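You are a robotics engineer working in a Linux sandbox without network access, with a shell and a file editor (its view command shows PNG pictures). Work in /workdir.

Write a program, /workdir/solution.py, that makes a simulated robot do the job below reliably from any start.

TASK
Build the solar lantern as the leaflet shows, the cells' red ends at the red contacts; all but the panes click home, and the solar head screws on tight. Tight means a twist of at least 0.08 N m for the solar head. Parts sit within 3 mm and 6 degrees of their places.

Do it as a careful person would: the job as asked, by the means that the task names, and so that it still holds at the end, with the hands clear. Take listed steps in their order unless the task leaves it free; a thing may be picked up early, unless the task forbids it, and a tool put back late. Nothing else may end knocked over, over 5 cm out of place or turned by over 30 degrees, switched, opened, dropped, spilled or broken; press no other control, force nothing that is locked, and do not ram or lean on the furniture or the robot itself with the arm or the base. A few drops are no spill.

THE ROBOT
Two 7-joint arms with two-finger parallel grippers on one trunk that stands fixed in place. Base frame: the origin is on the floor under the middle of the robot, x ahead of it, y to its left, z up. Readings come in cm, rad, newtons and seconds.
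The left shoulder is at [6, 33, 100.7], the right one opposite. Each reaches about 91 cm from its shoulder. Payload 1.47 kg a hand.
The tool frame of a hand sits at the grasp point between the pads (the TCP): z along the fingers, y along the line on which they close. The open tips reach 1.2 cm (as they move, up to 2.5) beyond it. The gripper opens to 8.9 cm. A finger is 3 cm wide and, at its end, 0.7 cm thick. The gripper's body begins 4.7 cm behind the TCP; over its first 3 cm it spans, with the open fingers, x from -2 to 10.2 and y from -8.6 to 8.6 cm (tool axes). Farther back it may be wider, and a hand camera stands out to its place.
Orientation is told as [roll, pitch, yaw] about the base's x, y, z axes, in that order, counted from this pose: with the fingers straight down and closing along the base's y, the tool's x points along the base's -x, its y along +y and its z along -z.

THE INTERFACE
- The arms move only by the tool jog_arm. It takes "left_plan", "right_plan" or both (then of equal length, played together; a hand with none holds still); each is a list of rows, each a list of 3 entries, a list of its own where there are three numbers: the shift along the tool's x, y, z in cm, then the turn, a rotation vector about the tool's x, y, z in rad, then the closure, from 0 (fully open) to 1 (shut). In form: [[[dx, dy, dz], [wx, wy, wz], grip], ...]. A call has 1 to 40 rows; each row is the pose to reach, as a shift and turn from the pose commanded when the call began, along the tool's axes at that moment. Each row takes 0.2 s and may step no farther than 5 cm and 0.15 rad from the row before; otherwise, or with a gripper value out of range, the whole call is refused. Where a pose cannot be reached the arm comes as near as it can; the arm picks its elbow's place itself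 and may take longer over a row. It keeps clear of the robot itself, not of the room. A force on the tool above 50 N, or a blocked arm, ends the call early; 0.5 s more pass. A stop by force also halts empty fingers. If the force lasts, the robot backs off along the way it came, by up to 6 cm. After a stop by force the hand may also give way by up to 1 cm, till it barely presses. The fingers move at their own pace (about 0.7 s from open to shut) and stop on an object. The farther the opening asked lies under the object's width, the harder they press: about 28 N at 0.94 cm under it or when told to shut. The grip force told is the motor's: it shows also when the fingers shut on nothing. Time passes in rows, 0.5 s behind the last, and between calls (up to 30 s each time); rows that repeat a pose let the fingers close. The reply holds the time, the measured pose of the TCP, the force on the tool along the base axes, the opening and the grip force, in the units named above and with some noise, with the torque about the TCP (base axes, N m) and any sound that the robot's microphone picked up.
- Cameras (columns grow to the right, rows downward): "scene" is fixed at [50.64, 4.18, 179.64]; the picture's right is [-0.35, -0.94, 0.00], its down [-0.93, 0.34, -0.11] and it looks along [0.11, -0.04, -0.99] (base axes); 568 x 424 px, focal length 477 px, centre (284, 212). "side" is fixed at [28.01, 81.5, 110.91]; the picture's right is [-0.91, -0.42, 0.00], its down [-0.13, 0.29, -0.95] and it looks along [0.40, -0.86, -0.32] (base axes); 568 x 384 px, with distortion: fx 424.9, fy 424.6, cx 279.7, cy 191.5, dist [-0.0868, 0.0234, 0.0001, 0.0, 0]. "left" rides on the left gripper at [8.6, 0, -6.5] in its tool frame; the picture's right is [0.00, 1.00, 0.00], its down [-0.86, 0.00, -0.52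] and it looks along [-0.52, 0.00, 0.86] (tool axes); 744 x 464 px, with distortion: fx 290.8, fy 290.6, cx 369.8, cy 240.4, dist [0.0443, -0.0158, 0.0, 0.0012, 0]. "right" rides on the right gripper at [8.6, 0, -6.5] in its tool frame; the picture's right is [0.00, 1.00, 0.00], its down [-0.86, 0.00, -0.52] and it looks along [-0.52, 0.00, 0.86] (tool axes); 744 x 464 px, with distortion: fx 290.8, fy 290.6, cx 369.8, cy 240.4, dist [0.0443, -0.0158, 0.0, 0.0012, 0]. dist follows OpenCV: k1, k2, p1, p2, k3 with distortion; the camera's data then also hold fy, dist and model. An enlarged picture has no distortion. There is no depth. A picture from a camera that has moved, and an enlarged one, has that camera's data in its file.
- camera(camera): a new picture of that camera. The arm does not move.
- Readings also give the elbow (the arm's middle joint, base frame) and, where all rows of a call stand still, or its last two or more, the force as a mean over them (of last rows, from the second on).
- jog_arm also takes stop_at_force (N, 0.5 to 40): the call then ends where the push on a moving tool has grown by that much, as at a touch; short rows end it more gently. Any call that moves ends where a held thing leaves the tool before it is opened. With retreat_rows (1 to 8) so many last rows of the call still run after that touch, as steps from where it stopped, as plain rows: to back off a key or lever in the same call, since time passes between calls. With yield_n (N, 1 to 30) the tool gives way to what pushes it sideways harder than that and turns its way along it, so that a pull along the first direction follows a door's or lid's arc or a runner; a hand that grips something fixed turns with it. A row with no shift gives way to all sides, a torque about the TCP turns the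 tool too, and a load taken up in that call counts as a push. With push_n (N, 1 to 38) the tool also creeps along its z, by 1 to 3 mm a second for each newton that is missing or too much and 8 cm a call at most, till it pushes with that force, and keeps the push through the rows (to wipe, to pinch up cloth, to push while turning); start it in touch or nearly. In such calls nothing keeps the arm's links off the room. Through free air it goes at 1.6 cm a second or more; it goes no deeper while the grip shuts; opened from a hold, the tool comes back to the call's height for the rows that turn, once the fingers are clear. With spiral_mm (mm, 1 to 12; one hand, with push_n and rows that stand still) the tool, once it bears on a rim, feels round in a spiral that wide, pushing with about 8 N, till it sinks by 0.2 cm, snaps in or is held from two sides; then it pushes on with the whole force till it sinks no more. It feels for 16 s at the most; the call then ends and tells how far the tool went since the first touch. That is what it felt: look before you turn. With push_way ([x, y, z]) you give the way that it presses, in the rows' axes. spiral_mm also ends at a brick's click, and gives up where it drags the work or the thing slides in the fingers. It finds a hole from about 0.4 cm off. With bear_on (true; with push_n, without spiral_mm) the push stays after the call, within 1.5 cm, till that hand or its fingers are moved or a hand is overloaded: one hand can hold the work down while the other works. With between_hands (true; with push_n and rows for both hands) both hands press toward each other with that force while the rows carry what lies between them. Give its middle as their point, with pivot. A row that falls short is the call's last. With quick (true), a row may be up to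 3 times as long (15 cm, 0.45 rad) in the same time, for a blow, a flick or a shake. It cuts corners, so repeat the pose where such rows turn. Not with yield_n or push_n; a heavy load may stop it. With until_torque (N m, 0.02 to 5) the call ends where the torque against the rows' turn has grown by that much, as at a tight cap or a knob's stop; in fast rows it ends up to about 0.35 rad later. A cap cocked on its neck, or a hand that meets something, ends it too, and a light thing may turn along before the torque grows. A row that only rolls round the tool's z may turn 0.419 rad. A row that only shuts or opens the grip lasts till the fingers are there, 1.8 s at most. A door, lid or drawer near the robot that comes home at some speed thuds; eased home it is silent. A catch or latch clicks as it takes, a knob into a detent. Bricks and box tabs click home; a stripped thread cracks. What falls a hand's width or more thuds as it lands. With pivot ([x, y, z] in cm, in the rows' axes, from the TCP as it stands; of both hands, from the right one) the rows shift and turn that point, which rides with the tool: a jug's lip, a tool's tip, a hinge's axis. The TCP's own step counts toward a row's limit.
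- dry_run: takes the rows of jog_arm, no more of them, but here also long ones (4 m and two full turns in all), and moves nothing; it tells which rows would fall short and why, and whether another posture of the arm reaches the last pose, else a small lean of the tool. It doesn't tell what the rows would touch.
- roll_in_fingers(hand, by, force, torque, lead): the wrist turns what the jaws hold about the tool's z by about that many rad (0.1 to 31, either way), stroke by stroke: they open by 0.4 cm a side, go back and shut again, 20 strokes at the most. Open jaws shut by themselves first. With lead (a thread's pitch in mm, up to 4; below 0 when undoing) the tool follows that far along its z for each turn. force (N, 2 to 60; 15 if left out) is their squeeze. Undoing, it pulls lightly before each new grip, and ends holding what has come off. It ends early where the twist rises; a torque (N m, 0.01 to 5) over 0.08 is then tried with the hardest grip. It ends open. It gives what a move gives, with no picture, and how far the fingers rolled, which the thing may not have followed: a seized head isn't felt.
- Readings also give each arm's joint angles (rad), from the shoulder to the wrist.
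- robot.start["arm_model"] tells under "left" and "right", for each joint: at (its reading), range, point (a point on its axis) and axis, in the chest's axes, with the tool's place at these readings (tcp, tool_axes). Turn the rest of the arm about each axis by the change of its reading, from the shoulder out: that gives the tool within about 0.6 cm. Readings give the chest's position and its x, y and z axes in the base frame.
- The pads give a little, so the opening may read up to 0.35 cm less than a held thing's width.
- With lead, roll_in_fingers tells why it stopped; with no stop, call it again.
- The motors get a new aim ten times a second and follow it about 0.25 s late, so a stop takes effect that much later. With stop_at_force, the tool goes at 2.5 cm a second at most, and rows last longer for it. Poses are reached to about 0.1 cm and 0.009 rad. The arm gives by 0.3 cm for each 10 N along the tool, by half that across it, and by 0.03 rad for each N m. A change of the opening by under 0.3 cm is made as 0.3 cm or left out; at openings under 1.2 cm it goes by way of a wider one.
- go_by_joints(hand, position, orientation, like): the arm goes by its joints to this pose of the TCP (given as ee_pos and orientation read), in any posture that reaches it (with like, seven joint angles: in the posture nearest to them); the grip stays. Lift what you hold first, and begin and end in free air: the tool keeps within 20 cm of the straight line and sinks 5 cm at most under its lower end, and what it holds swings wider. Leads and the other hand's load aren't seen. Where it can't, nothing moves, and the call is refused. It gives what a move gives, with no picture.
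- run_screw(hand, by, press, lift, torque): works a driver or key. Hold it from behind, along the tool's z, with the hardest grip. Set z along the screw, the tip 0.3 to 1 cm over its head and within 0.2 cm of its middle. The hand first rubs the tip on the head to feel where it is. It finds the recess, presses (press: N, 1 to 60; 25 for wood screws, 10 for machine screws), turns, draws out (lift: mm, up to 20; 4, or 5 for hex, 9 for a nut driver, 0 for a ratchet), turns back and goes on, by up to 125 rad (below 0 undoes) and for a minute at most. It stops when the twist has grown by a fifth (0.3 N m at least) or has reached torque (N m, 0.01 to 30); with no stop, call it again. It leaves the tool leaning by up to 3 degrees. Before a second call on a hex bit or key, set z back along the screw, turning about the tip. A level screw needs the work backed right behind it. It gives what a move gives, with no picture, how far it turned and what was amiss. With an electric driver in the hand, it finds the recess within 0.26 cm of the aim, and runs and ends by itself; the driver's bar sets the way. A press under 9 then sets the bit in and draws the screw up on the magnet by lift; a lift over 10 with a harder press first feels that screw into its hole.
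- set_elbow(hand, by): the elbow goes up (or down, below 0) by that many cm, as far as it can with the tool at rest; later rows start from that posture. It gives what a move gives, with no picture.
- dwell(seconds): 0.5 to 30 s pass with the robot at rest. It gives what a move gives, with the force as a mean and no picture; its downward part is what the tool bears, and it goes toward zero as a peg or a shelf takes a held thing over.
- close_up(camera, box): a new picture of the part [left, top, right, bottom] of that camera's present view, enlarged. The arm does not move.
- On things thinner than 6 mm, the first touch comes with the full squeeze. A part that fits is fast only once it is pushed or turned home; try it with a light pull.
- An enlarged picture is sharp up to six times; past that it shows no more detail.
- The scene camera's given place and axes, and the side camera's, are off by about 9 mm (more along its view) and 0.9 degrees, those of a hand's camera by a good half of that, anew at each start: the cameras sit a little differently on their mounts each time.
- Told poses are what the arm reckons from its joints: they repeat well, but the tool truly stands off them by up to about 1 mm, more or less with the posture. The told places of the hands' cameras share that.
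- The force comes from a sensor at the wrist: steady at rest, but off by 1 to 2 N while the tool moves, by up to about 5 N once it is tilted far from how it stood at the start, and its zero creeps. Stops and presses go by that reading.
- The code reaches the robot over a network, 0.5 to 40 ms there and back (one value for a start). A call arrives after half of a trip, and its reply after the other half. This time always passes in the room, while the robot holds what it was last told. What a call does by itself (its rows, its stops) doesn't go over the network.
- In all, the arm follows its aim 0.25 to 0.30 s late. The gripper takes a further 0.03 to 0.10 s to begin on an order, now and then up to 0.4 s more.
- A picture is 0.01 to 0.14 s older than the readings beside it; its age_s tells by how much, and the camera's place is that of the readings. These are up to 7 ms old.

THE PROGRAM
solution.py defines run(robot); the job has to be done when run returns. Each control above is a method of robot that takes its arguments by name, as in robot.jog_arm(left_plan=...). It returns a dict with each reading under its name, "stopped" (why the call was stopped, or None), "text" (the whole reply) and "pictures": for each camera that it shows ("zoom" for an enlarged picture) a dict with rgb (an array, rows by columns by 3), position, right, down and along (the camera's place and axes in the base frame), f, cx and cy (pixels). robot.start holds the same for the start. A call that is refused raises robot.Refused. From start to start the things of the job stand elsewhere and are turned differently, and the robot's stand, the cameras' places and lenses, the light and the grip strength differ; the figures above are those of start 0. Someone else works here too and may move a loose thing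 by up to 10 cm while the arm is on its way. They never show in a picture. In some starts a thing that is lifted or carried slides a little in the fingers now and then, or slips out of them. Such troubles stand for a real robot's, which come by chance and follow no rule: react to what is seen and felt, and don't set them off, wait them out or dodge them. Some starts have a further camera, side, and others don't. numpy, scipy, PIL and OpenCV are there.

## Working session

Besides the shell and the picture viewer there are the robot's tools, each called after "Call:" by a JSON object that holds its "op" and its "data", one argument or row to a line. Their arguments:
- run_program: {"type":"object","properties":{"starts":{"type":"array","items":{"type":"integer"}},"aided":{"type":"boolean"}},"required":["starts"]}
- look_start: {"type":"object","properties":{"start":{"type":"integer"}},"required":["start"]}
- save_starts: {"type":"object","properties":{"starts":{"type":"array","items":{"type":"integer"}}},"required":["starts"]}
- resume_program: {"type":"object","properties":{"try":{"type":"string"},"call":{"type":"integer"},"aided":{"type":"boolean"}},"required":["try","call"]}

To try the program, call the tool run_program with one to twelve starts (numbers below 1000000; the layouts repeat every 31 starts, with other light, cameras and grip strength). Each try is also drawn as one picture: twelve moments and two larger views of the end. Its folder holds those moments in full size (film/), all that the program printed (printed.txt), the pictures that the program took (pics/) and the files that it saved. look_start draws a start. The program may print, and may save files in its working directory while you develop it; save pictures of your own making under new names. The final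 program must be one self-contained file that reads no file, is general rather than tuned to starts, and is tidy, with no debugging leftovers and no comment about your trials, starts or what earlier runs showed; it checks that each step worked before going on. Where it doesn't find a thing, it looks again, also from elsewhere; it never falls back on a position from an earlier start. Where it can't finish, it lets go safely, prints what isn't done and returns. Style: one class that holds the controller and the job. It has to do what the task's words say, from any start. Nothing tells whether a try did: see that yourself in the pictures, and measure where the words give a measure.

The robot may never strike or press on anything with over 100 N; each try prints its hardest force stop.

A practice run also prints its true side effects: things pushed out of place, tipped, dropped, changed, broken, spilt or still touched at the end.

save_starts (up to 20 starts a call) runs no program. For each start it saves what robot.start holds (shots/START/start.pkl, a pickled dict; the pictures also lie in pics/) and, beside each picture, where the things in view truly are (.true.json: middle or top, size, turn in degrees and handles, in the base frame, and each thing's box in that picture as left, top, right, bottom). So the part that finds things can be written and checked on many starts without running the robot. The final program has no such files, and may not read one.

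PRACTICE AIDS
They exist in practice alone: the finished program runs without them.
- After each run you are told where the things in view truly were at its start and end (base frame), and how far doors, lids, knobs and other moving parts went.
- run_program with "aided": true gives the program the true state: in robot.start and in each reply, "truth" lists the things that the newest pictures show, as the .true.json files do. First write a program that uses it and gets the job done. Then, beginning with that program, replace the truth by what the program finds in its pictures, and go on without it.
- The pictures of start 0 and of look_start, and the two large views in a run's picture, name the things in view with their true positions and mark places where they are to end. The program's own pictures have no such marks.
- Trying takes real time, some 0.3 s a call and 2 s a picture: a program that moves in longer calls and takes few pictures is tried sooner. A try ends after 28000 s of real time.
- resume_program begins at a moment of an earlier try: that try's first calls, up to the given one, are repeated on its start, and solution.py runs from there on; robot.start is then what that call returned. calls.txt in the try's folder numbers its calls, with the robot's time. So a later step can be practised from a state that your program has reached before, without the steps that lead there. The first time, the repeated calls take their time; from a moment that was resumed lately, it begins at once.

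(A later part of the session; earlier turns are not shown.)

View /workdir/view/m.png

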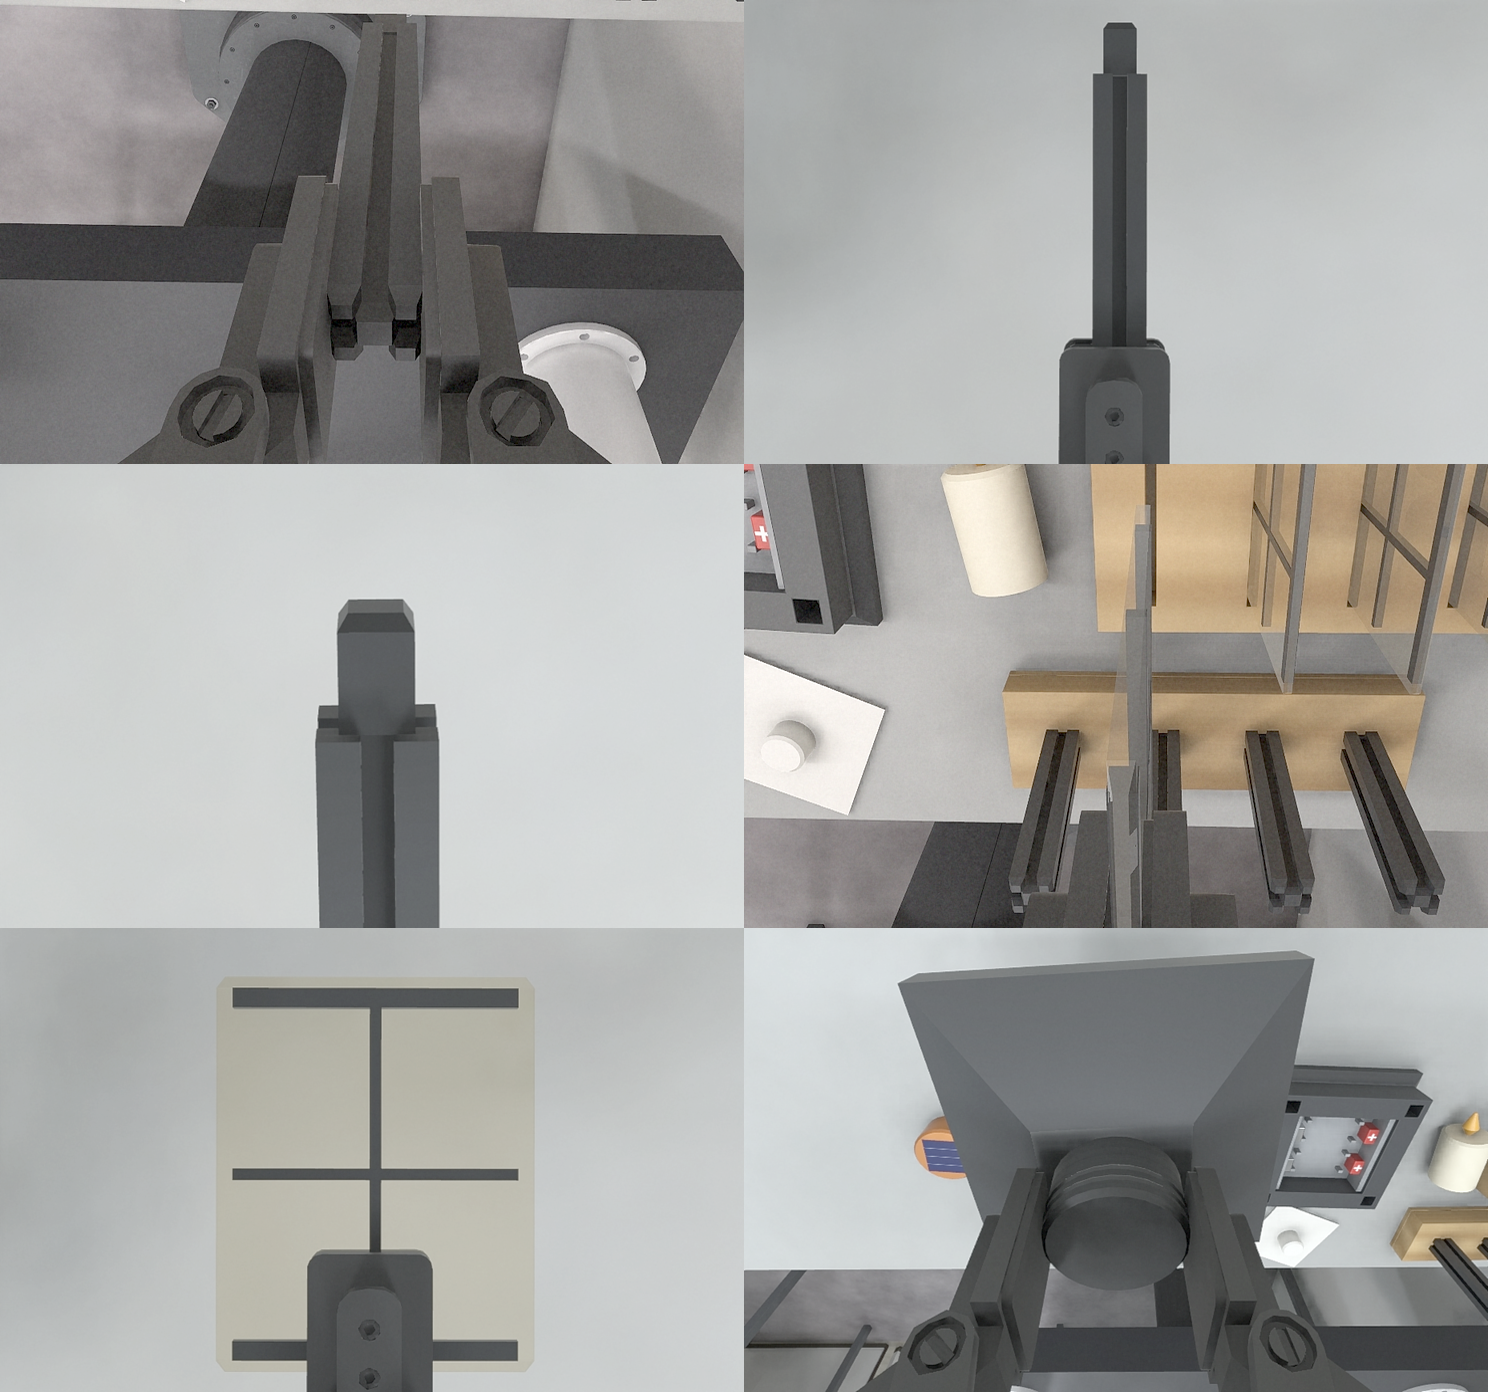

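View /workdir/view/m2.png

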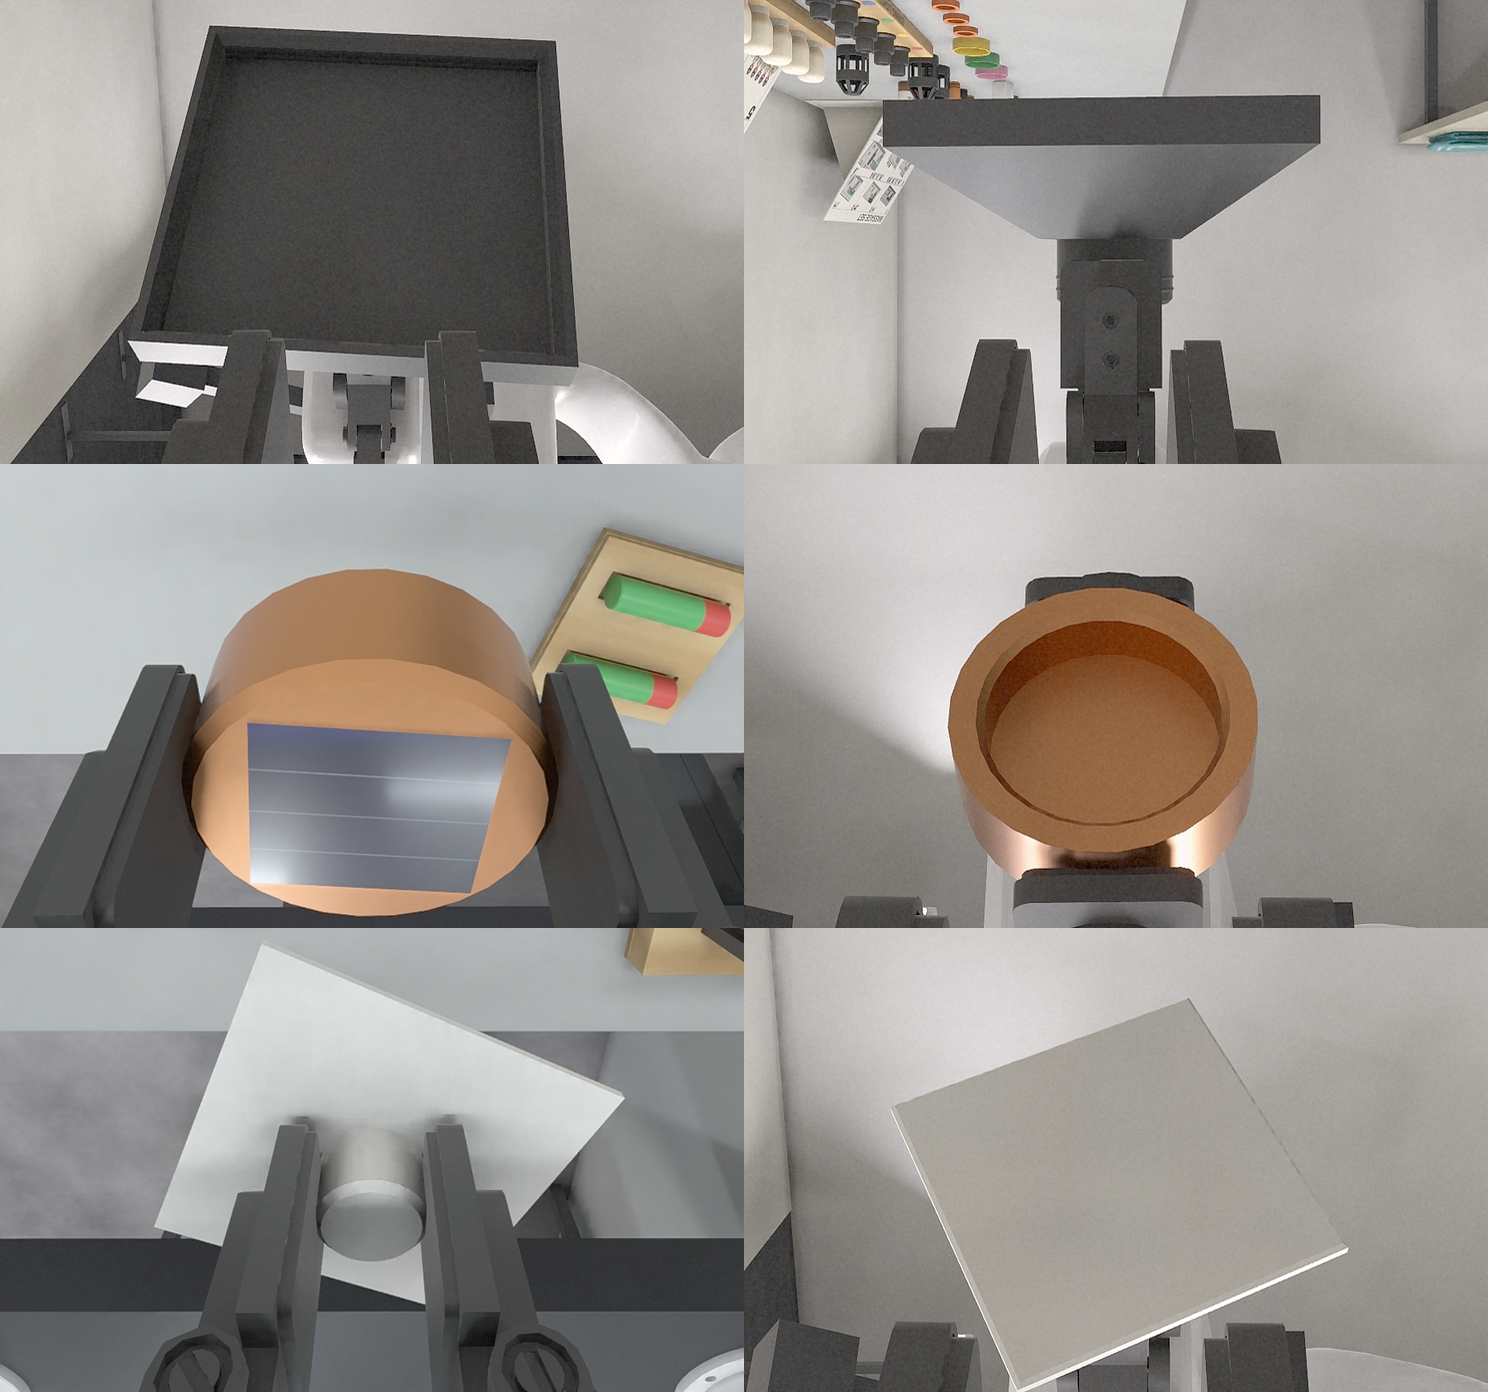

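```bash
cd /workdir; ls; ls src dev runs; cat src/a_geom.py
```

```text
__pycache__
dev
mk.sh
mont.py
pics
runs
shots
solution.py
src
start0
tab.py
view
dev:
e1.py
e2.py
e3.py
e4.py
e5.py
kin0.py
lib0.py
mbase.py
meas.py
mfing.py
mont.py
vis.py
xlib.py

runs:
003_start0
004_start0
005_start8
006_start8
007_start8

src:
a_geom.py
b_models.py
b_robot.py
c_control.py
"""Builds the solar lantern: cells, cover, candle, posts, panes, roof, solar head.

Lengths are in cm and angles in rad; a pose is a 4 x 4 matrix. Each part has a wire model that is
fitted to the edges in the hand cameras' pictures: before it is taken, while it is held and once it is in place.
"""
import itertools
import math
from types import SimpleNamespace

import cv2
import numpy as np
from scipy import ndimage, optimize, spatial
from scipy.spatial.transform import Rotation

PI = math.pi


# ------------------------------------------------------------------ poses

def shift(x=0.0, y=0.0, z=0.0):
    pose = np.eye(4)
    pose[:3, 3] = x, y, z
    return pose


def turn(x=0.0, y=0.0, z=0.0):
    pose = np.eye(4)
    pose[:3, :3] = cv2.Rodrigues(np.array([x, y, z], float))[0]
    return pose


def step(six):
    """The pose of a shift and a rotation vector."""
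    return shift(*six[:3]) @ turn(*six[3:])


def six_of(pose):
    return np.r_[pose[:3, 3], Rotation.from_matrix(pose[:3, :3]).as_rotvec()]


def inverse(pose):
    return np.linalg.inv(pose)


def carry(pose, points):
    return np.asarray(points, float) @ pose[:3, :3].T + pose[:3, 3]


def heading(pose, axis=0):
    return math.atan2(pose[1, axis], pose[0, axis])


def wrap(angle, period=2 * PI):
    return (angle + period / 2) % period - period / 2


def unit(vectors):
    return vectors / np.maximum(np.linalg.norm(vectors, axis=-1, keepdims=True), 1e-9)


# ------------------------------------------------------------------ wire models

def block(rings, x=0.0, y=0.0):
    """Corners of a convex solid with rectangular rings (half x, half y, z) round (x, y)."""
    return np.array([(x + i * a, y + j * b, z) for a, b, z in rings for i, j in ((1, 1), (-1, 1), (-1, -1), (1, -1))])


def box(half_x, half_y, bottom, top, x=0.0, y=0.0):
    return block([(half_x, half_y, bottom), (half_x, half_y, top)], x, y)


def lathe(rings, sides=40):
    """Corners of a convex solid with round rings (radius, z)."""
    angles = np.arange(sides) * 2 * PI / sides
    return np.array([(r * math.cos(a), r * math.sin(a), z) for r, z in rings for a in angles])


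def planes_of(corners):
    planes = spatial.ConvexHull(corners).equations
    return planes[np.unique(planes.round(4) + 0.0, axis=0, return_index=True)[1]]


def inside(solids, points, margin=0.0):
    hit = np.zeros(len(points), bool)
    for planes in solids:
        hit |= (points @ planes[:, :3].T + planes[:, 3]).max(1) < margin
    return hit


def wire_model(solids, lines=(), hollows=(), spacing=0.2):
    """Points along the edges of a union of convex solids, along lines drawn on it and round its hollows.

    Each edge point is a row: place, direction, and the normals of the two faces that meet there.
    """
    hulls = [planes_of(corners) for corners in solids]

    def along(start, end, first, second):
        count = max(1, round(np.linalg.norm(end - start) / spacing))
        return [np.r_[start + (end - start) * (k + 0.5) / count, unit(end - start), first, second] for k in range(count)]

    rows = []
    for corners in list(solids) + list(hollows):
        planes = planes_of(corners)
        touching = np.abs(corners @ planes[:, :3].T + planes[:, 3]) < 1e-4
        for i, j in np.argwhere(np.triu(touching.T.astype(int) @ touching, 1) >= 2):
            ends = corners[touching[:, i] & touching[:, j]]
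            rows += along(ends[0], ends[-1], planes[i, :3], planes[j, :3])
    rows = np.array(rows)
    across = np.cross(rows[:, 3:6], rows[:, 6:9])
    filled = sum(inside(hulls, rows[:, :3] + 0.02 * (math.cos(a) * rows[:, 6:9] + math.sin(a) * across), 1e-5).astype(int)
                 for a in (np.arange(16) + 0.5) * PI / 8)
    rounded = (rows[:, 6:9] * rows[:, 9:12]).sum(1) > 0.985
    keep = (filled < 16) & ((filled != 8) | rounded)
    drawn = [row for loop in lines for a, b in zip(loop[:-1], loop[1:]) for row in along(a, b, np.zeros(3), np.zeros(3))]
    return SimpleNamespace(edges=np.vstack([rows[keep]] + drawn), rounded=np.r_[rounded[keep], np.zeros(len(drawn), bool)],
                           solids=hulls, corners=np.vstack(solids))


def closed(points):
    return np.vstack([points, points[:1]])


def hidden(solids, points, eye):
    """Which points lie behind the solids, seen from the eye."""
    covered = np.zeros(len(points), bool)
    start = points + 0.04 * unit(eye - points)
    for planes in solids:
        near = start @ planes[:, :3].T + planes[:, 3] + 0.004
        far = planes[:, :3] @ eye + planes[:, 3] + 0.004
        with np.errstate(divide='ignore', invalid='ignore'):
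            crossing = near / (near - far)
        enters = np.where(near > 0, np.where(far > 0, 2.0, crossing), 0.0).max(1)
        leaves = np.where((near <= 0) & (far > 0), crossing, 1.0).min(1)
        covered |= enters < leaves
    return covered


# ------------------------------------------------------------------ fitting a model to a picture

def project(view, points):
    """Pixels and depths of points in the base frame."""
    local = carry(inverse(view.pose), points)
    depth = np.maximum(local[..., 2], 0.5)
    return view.centre + view.focal * local[..., :2] / depth[..., None], depth


def on_level(view, pixels, z):
    """Where the rays through the pixels meet a level plane."""
    slopes = (np.asarray(pixels, float) - view.centre) / view.focal
    rays = np.concatenate([slopes, np.ones_like(slopes[..., :1])], -1) @ view.pose[:3, :3].T
    return view.pose[:3, 3] + rays * (z - view.pose[2, 3]) / np.minimum(rays[..., 2:], -1e-3)


def seen_edges(view, model, pose, blockers=()):
    """The edge points of the model that the picture shows; blockers are pairs of solids and their pose."""
    eye = carry(inverse(pose), view.pose[:3, 3])
    edges = model.edges
    first, second = (((eye - edges[:, :3]) * edges[:, k:k + 3]).sum(1) >= 0 for k in (6, 9))
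    edges = edges[np.where(model.rounded, first != second, first | second)]
    pixels, depth = project(view, carry(pose, edges[:, :3]))
    edges = edges[(pixels > 3).all(1) & (pixels < np.array(view.image.shape[1::-1]) - 4).all(1) & (depth > 1)]
    for solids, place in [(model.solids, pose), *blockers]:
        back = inverse(place)
        edges = edges[~hidden(solids, carry(back @ pose, edges[:, :3]), carry(back, view.pose[:3, 3]))]
    return edges


def edge_profiles(view, edges, pose, reach):
    """For each edge point: the contrast across the edge, within reach pixels of it, how far a small step of the
    model moves the edge there, and the pixels to a cm."""
    pixels, depth = project(view, carry(pose, edges[:, :3]))
    tangent = unit(project(view, carry(pose, edges[:, :3] + 0.01 * edges[:, 3:6]))[0] - pixels)
    normal = tangent[:, ::-1] * (1, -1)
    slopes = np.stack([((project(view, carry(pose @ step(e * 1e-4), edges[:, :3]))[0] - pixels) * normal).sum(1) / 1e-4
                       for e in np.eye(6)], 1)
    grid = (pixels[:, None] + np.arange(-reach - 1, reach + 2)[:, None] * normal[:, None]).astype(np.float32)
    colours = sum(cv2.remap(view.image, grid + (k * tangent[:, None]).astype(np.float32), None, cv2.INTER_LINEAR,
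                            borderMode=cv2.BORDER_REPLICATE) for k in (-3, -1.5, 0, 1.5, 3)) / 5
    change = np.sqrt(((colours[:, 2:] - colours[:, :-2]) ** 2).mean(2))
    level = colours[:, 1:-1].mean(2)
    return change, 1.5 + 0.035 * level, slopes, view.focal / depth


def rough_fit(view, model, pose, spread, blockers=()):
    """The pose within the spread (a step in the model's axes) under whose edges the picture has most contrast."""
    spread = np.asarray(spread, float)
    trials = np.random.default_rng(0).uniform(-1, 1, (2500, 6))
    trials[0] = 0
    for share in (1.0, 0.4, 0.16):
        edges = seen_edges(view, model, pose, blockers)
        if len(edges) < 12:
            break
        edges = edges[::1 + len(edges) // 500]
        slopes = edge_profiles(view, edges, pose, 1)[2]
        span = np.abs(slopes) @ spread * share
        reach = int(min(np.percentile(span, 90), 150)) + 3
        change, faint, slopes, _ = edge_profiles(view, edges, pose, reach)
        strength = change ** 2 / (change ** 2 + (1.5 * faint) ** 2)
        blur = max(1.0, np.median(span) / 14)
        strength = ndimage.gaussian_filter1d(ndimage.maximum_filter1d(strength, 2 * int(blur) - 1, axis=1), blur, axis=1)
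        offsets = np.clip(np.rint(trials * spread * share @ slopes.T).astype(int) + reach, 0, 2 * reach)
        scores = strength[np.arange(len(edges)), offsets].mean(1)
        pose = pose @ step(trials[scores.argmax()] * spread * share)
    return pose


def edge_errors(view, edges, pose, tolerance):
    """How far (pixels) the picture's edge lies from each edge point, with weights, slopes and pixels to a cm."""
    scale = view.focal / project(view, carry(pose, edges[:, :3]))[1]
    width = np.maximum(tolerance * scale, 0.9)
    reach = int(2.5 * width.max()) + 2
    change, faint, slopes, scale = edge_profiles(view, edges, pose, reach)
    left, middle, right = change[:, :-2], change[:, 1:-1], change[:, 2:]
    clear = middle ** 2 / (middle ** 2 + faint[:, 1:-1] ** 2)
    place = np.arange(1 - reach, reach) + 0.5 * (right - left) / np.maximum(2 * middle - left - right, 1e-3)
    merit = np.where((middle > left) & (middle >= right), clear ** 2 * np.exp(-0.5 * (place / width[:, None]) ** 2), 0)
    rows, best = np.arange(len(edges)), merit.argmax(1)
    return np.where(merit[rows, best] > 0, place[rows, best], 0), merit[rows, best], slopes, scale


def fine_fit(views, model, pose, prior, sigma, blockers=()):
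    """Least squares on the edges in some pictures, with a prior pose and its sigmas in the model's axes.

    Gives the pose and the share of the model's visible edges that the pictures bear out.
    """
    stiffness = 1 / np.asarray(sigma, float) ** 2
    support = 0.0
    for k, tolerance in enumerate((0.1, 0.07, 0.05, 0.035, 0.025, 0.02, 0.02, 0.02)):
        if k % 3 == 0:
            shown = [seen_edges(view, model, pose, [*blockers, *view.blockers]) for view in views]
        parts = [edge_errors(view, edges, pose, tolerance) for view, edges in zip(views, shown) if len(edges)]
        if sum(len(part[0]) for part in parts) < 12:
            return pose, 0.0
        errors, merit, slopes, scale = (np.concatenate(column) for column in zip(*parts))
        weights = merit / (1.5 ** 2 + (0.04 * scale) ** 2)
        normal = (slopes.T * weights) @ slopes + np.diag(stiffness)
        pose = pose @ step(np.linalg.solve(normal, (slopes.T * weights) @ errors + stiffness * six_of(inverse(pose) @ prior)))
        support = float((merit > 0.3).mean())
    return pose, support
```

```bash
cd /workdir; cat src/b_models.py src/b_robot.py src/c_control.py; cat mk.sh
```

```text
# ------------------------------------------------------------------ the parts

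HOLES = [(4.6, 4.6), (-4.6, 4.6), (-4.6, -4.6), (4.6, -4.6)]
DECK = 3.6


def base_solids():
    """The base: its foot on z = 0, the red contacts on +x."""
    solids = [block([(6.4, 6.4, 0), (6.4, 6.4, 0.78), (5.68, 5.68, 1.24)]), box(3.83, 3.83, 0, 1.6)]
    for k in range(4):
        solids += [carry(turn(z=k * PI / 2), wall) for wall in (box(0.885, 4.05, 0, DECK, 4.715), box(0.225, 5.6, 0, DECK, 5.375))]
    for side in (1, -1):
        solids.append(box(0.205, 3.83, 1.6, 3.27, side * 3.625))
        for bay in (1.6, -1.6):
            solids.append(box(0.36, 0.66, 1.6, 2.8, side * 2.98, bay))
            solids += [box(0.19, 0.15, 1.6, 2.32, side * 2.1, bay + y) for y in (0.9, -0.9)]
    return solids


BASE = wire_model(base_solids())


# ------------------------------------------------------------------ the hand

HANDS = ('left', 'right')
OTHER = {'left': 'right', 'right': 'left'}
DOWN = np.diag([-1.0, 1.0, -1.0, 1.0])
MOUNT = shift(8.64, 0, -6.5) @ turn(y=-0.5434) @ turn(z=PI / 2)
WIDEST = 8.88


def tip_depth(opening):
    """How far the finger tips reach beyond the TCP."""
    return math.sqrt(5.5 ** 2 - (opening / 2 - 0.9) ** 2) - 2.955


def finger_solids(opening, margin=0.0):
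    tip, inner = tip_depth(opening), opening / 2
    solids = []
    for side in (1, -1):
        solids += [box(1.6 + margin, 0.36 + margin / 2, tip - 4.0, tip + margin, 0, side * (inner + 0.36 + margin / 2)),
                   box(0.8 + margin, 0.35 + margin, tip - 4.0, tip - 0.8 + margin, 0, side * (inner + 1.05)),
                   box(1.5 + margin, 1.5 + margin, tip - 8.0, tip - 3.9 + margin, 0, side * (inner + 1.5))]
    return solids


class Failed(Exception):
    """A step did not work."""


class LanternBuilder:
    """The controller of the two arms and the job."""

    def __init__(self, robot):
        self.robot = robot
        self.reply = robot.start
        self.closure = dict.fromkeys(HANDS, 0.0)
        self.mount_error = dict.fromkeys(HANDS, np.eye(4))
        self.reading_error = dict.fromkeys(HANDS, np.zeros(6))
        self.sounds = []

    # -------------------------------------------------------------- readings

    def call(self, control, **arguments):
        reply = getattr(self.robot, control)(**arguments)
        if 'clock' in reply:
            self.reply = reply
        self.sounds += [line for line in reply['text'].lower().splitlines() if 'click' in line or 'thud' in line]
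        return reply

    def reading(self, hand, name):
        return np.array(self.reply[f'{hand}_{name}'], float)

    def told_tool(self, hand):
        pose = shift(*self.reading(hand, 'ee_pos'))
        pose[:3, :3] = Rotation.from_euler('xyz', self.reading(hand, 'orientation')).as_matrix()
        return pose @ DOWN

    def tool(self, hand):
        """The tool's pose, in agreement with where its camera was told to be in the last picture."""
        told, error = self.told_tool(hand), self.reading_error[hand]
        pose = turn(*error[3:]) @ told
        pose[:3, 3] = told[:3, 3] + error[:3]
        return pose

    def opening(self, hand):
        return float(self.reading(hand, 'grip_width'))

    # -------------------------------------------------------------- kinematics

    def arm(self, hand, angles):
        """The tool's pose and the joints' points and axes at these joint angles."""
        model = self.robot.start['arm_model'][hand]
        rotation, origin = np.eye(3), np.array(self.robot.start['chest position'], float)
        points, axes = np.array(model['point']), unit(np.array(model['axis']))
        for k, change in enumerate(angles - np.array(model['at'])):
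            joint = cv2.Rodrigues(axes[k] * change)[0]
            moved = rotation @ (points[k] - joint @ points[k])
            points[k], axes[k] = rotation @ points[k] + origin, rotation @ axes[k]
            rotation, origin = rotation @ joint, origin + moved
        pose = shift(*(rotation @ model['tcp'] + origin))
        pose[:3, :3] = rotation @ np.array(model['tool_axes']).T
        return pose, points, axes

    def posture(self, hand, pose):
        """Joint angles for the pose with the elbow straight up, or None where the arm would be near a limit."""
        model = self.robot.start['arm_model'][hand]
        wrist = carry(pose, [0, 0, -24.7]) - self.robot.start['chest position'] - model['point'][0]
        if np.linalg.norm(wrist) > 73:
            return None
        angles = np.array([math.atan2(wrist[1], wrist[0]) * model['axis'][0][2], 0.3, 0, 1.7, 0, 1.0, 0])
        at, _, axes = self.arm(hand, angles)
        angles[6] = heading(inverse(at) @ pose) * (axes[6] @ at[:3, 2])
        free = [0, 1, 3, 4, 5, 6]
        for _ in range(25):
            at, points, axes = self.arm(hand, angles)
            error = np.r_[(pose[:3, 3] - at[:3, 3]) / 30, cv2.Rodrigues(pose[:3, :3] @ at[:3, :3].T)[0].ravel()]
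            if np.abs(error).max() < 5e-4:
                angles[6] = wrap(angles[6])
                roomy = 0.62 < angles[3] < 2.9 and 0.3 < angles[5] < 2.7 and abs(angles[4]) < 2.0 and abs(angles[6]) < 2.9
                return angles if roomy else None
            jacobian = np.vstack([np.cross(axes, at[:3, 3] - points).T / 30, axes.T])[:, free]
            change = jacobian.T @ np.linalg.solve(jacobian @ jacobian.T + 1e-3 * np.eye(6), error)
            angles[free] += change * min(1.0, 0.5 / np.abs(change).max())
        return None

    # -------------------------------------------------------------- motion

    def jog(self, hand, steps, **options):
        """Plays steps (shift and rotation vector in the tool's axes) as rows; gives the reason of a stop, if any."""
        rows = [[list(map(float, six[:3])), list(map(float, six[3:])), self.closure[hand]] for six in steps]
        return self.call('jog_arm', **{f'{hand}_plan': rows}, **options)['stopped']

    def follow(self, hand, poses, **options):
        """Goes through the poses, a row each."""
        for first in range(0, len(poses), 40):
            back = inverse(self.tool(hand))
            stopped = self.jog(hand, [six_of(back @ pose) for pose in poses[first:first + 40]], **options)
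            if stopped:
                return stopped
        return None

    @staticmethod
    def line(start, goal, pace=4.0):
        """Poses along the straight way, pace cm apart at most, with a gentle start and end."""
        change = six_of(inverse(start) @ goal)
        count = math.ceil(max(np.linalg.norm(change[:3]) / pace, np.linalg.norm(change[3:]) / 0.12, 1e-6))
        shares = np.r_[np.arange(count) + 0.5, count] / count
        return [start @ step(change * share) for share in shares]

    def glide(self, hand, goal, pace=4.0, **options):
        return self.follow(hand, self.line(self.tool(hand), goal, pace), **options)

    def swing(self, hand, start, goal):
        """Poses along the straight way, turning as the joints allow."""
        first, last = self.posture(hand, start), self.posture(hand, goal)
        first = self.reading(hand, 'joint angles') if first is None else first
        if last is None:
            raise Failed('a pose is out of reach')
        count = math.ceil(max(np.linalg.norm(goal[:3, 3] - start[:3, 3]) / 4.0, np.abs(last - first)[4:].max() / 0.125, 1))
        while True:
            poses = []
            for share in np.r_[np.arange(count) + 0.5, count] / count:
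                pose = self.arm(hand, first + share * (last - first))[0]
                pose[:3, 3] = start[:3, 3] + share * (goal[:3, 3] - start[:3, 3])
                poses.append(pose)
            poses[-1] = goal
            if max(np.linalg.norm(six_of(inverse(a) @ b)[3:]) for a, b in zip(poses[:-1], poses[1:])) < 0.135:
                return poses
            count += 1 + count // 10

    def set_posture(self, hand, pose):
        """Goes to the pose by the joints, into the posture with the elbow up."""
        angles = self.posture(hand, pose)
        self.call('go_by_joints', hand=hand, position=pose[:3, 3].tolist(), like=angles.tolist(),
                  orientation=Rotation.from_matrix((pose @ DOWN)[:3, :3]).as_euler('xyz').tolist())

    def fingers(self, hand, opening):
        self.closure[hand] = float(np.clip(1 - opening / WIDEST, 0, 1))
        self.jog(hand, [np.zeros(6)] * 2)

    # -------------------------------------------------------------- pictures

    def look(self, hand, points=None, margin=1.0):
        """A picture of the hand's camera, enlarged to the points with a margin in cm."""
        lens = self.robot.start['pictures'][hand]
        size = np.array(lens['rgb'].shape[1::-1], float)
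        low, high = np.zeros(2), size
        if points is not None:
            local = carry(inverse(self.tool(hand) @ MOUNT @ self.mount_error[hand]), points)
            depth = np.maximum(local[:, 2:], 2.0)
            slopes = np.clip(np.vstack([(local[:, :2] - margin) / depth, (local[:, :2] + margin) / depth]), -1.3, 1.3)
            square = (slopes ** 2).sum(1, keepdims=True)
            pixels = slopes * (1 + lens['dist'][0] * square + lens['dist'][1] * square ** 2) * lens['f'] + (lens['cx'], lens['cy'])
            low, high = np.clip(pixels.min(0), 0, size), np.clip(pixels.max(0), 0, size)
            span = size * np.clip(((high - low) / size).max(), 1 / 6, 1)
            low = np.clip((low + high - span) / 2, 0, size - span)
            high = low + span
        picture = self.call('close_up', camera=hand, box=[round(v) for v in (*low, *high)])['pictures']['zoom']
        told = shift(*picture['position'])
        told[:3, :3] = Rotation.from_matrix(np.c_[picture['right'], picture['down'], picture['along']]).as_matrix()
        tool, read = told @ inverse(MOUNT), self.told_tool(hand)
        self.reading_error[hand] = np.r_[tool[:3, 3] - read[:3, 3], six_of(tool @ inverse(read))[3:]]
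        return SimpleNamespace(hand=hand, told=told, pose=told @ self.mount_error[hand], focal=picture['f'],
                               centre=np.array([picture['cx'], picture['cy']]),
                               image=cv2.GaussianBlur(picture['rgb'].astype(np.float32), (0, 0), 0.7),
                               blockers=[([planes_of(solid) for solid in finger_solids(self.opening(hand), 0.08)], tool)])
#!/bin/bash
cd /workdir; cat src/[a-y]_*.py dev/xlib.py "$@" > solution.py; python3 -m py_compile solution.py
```

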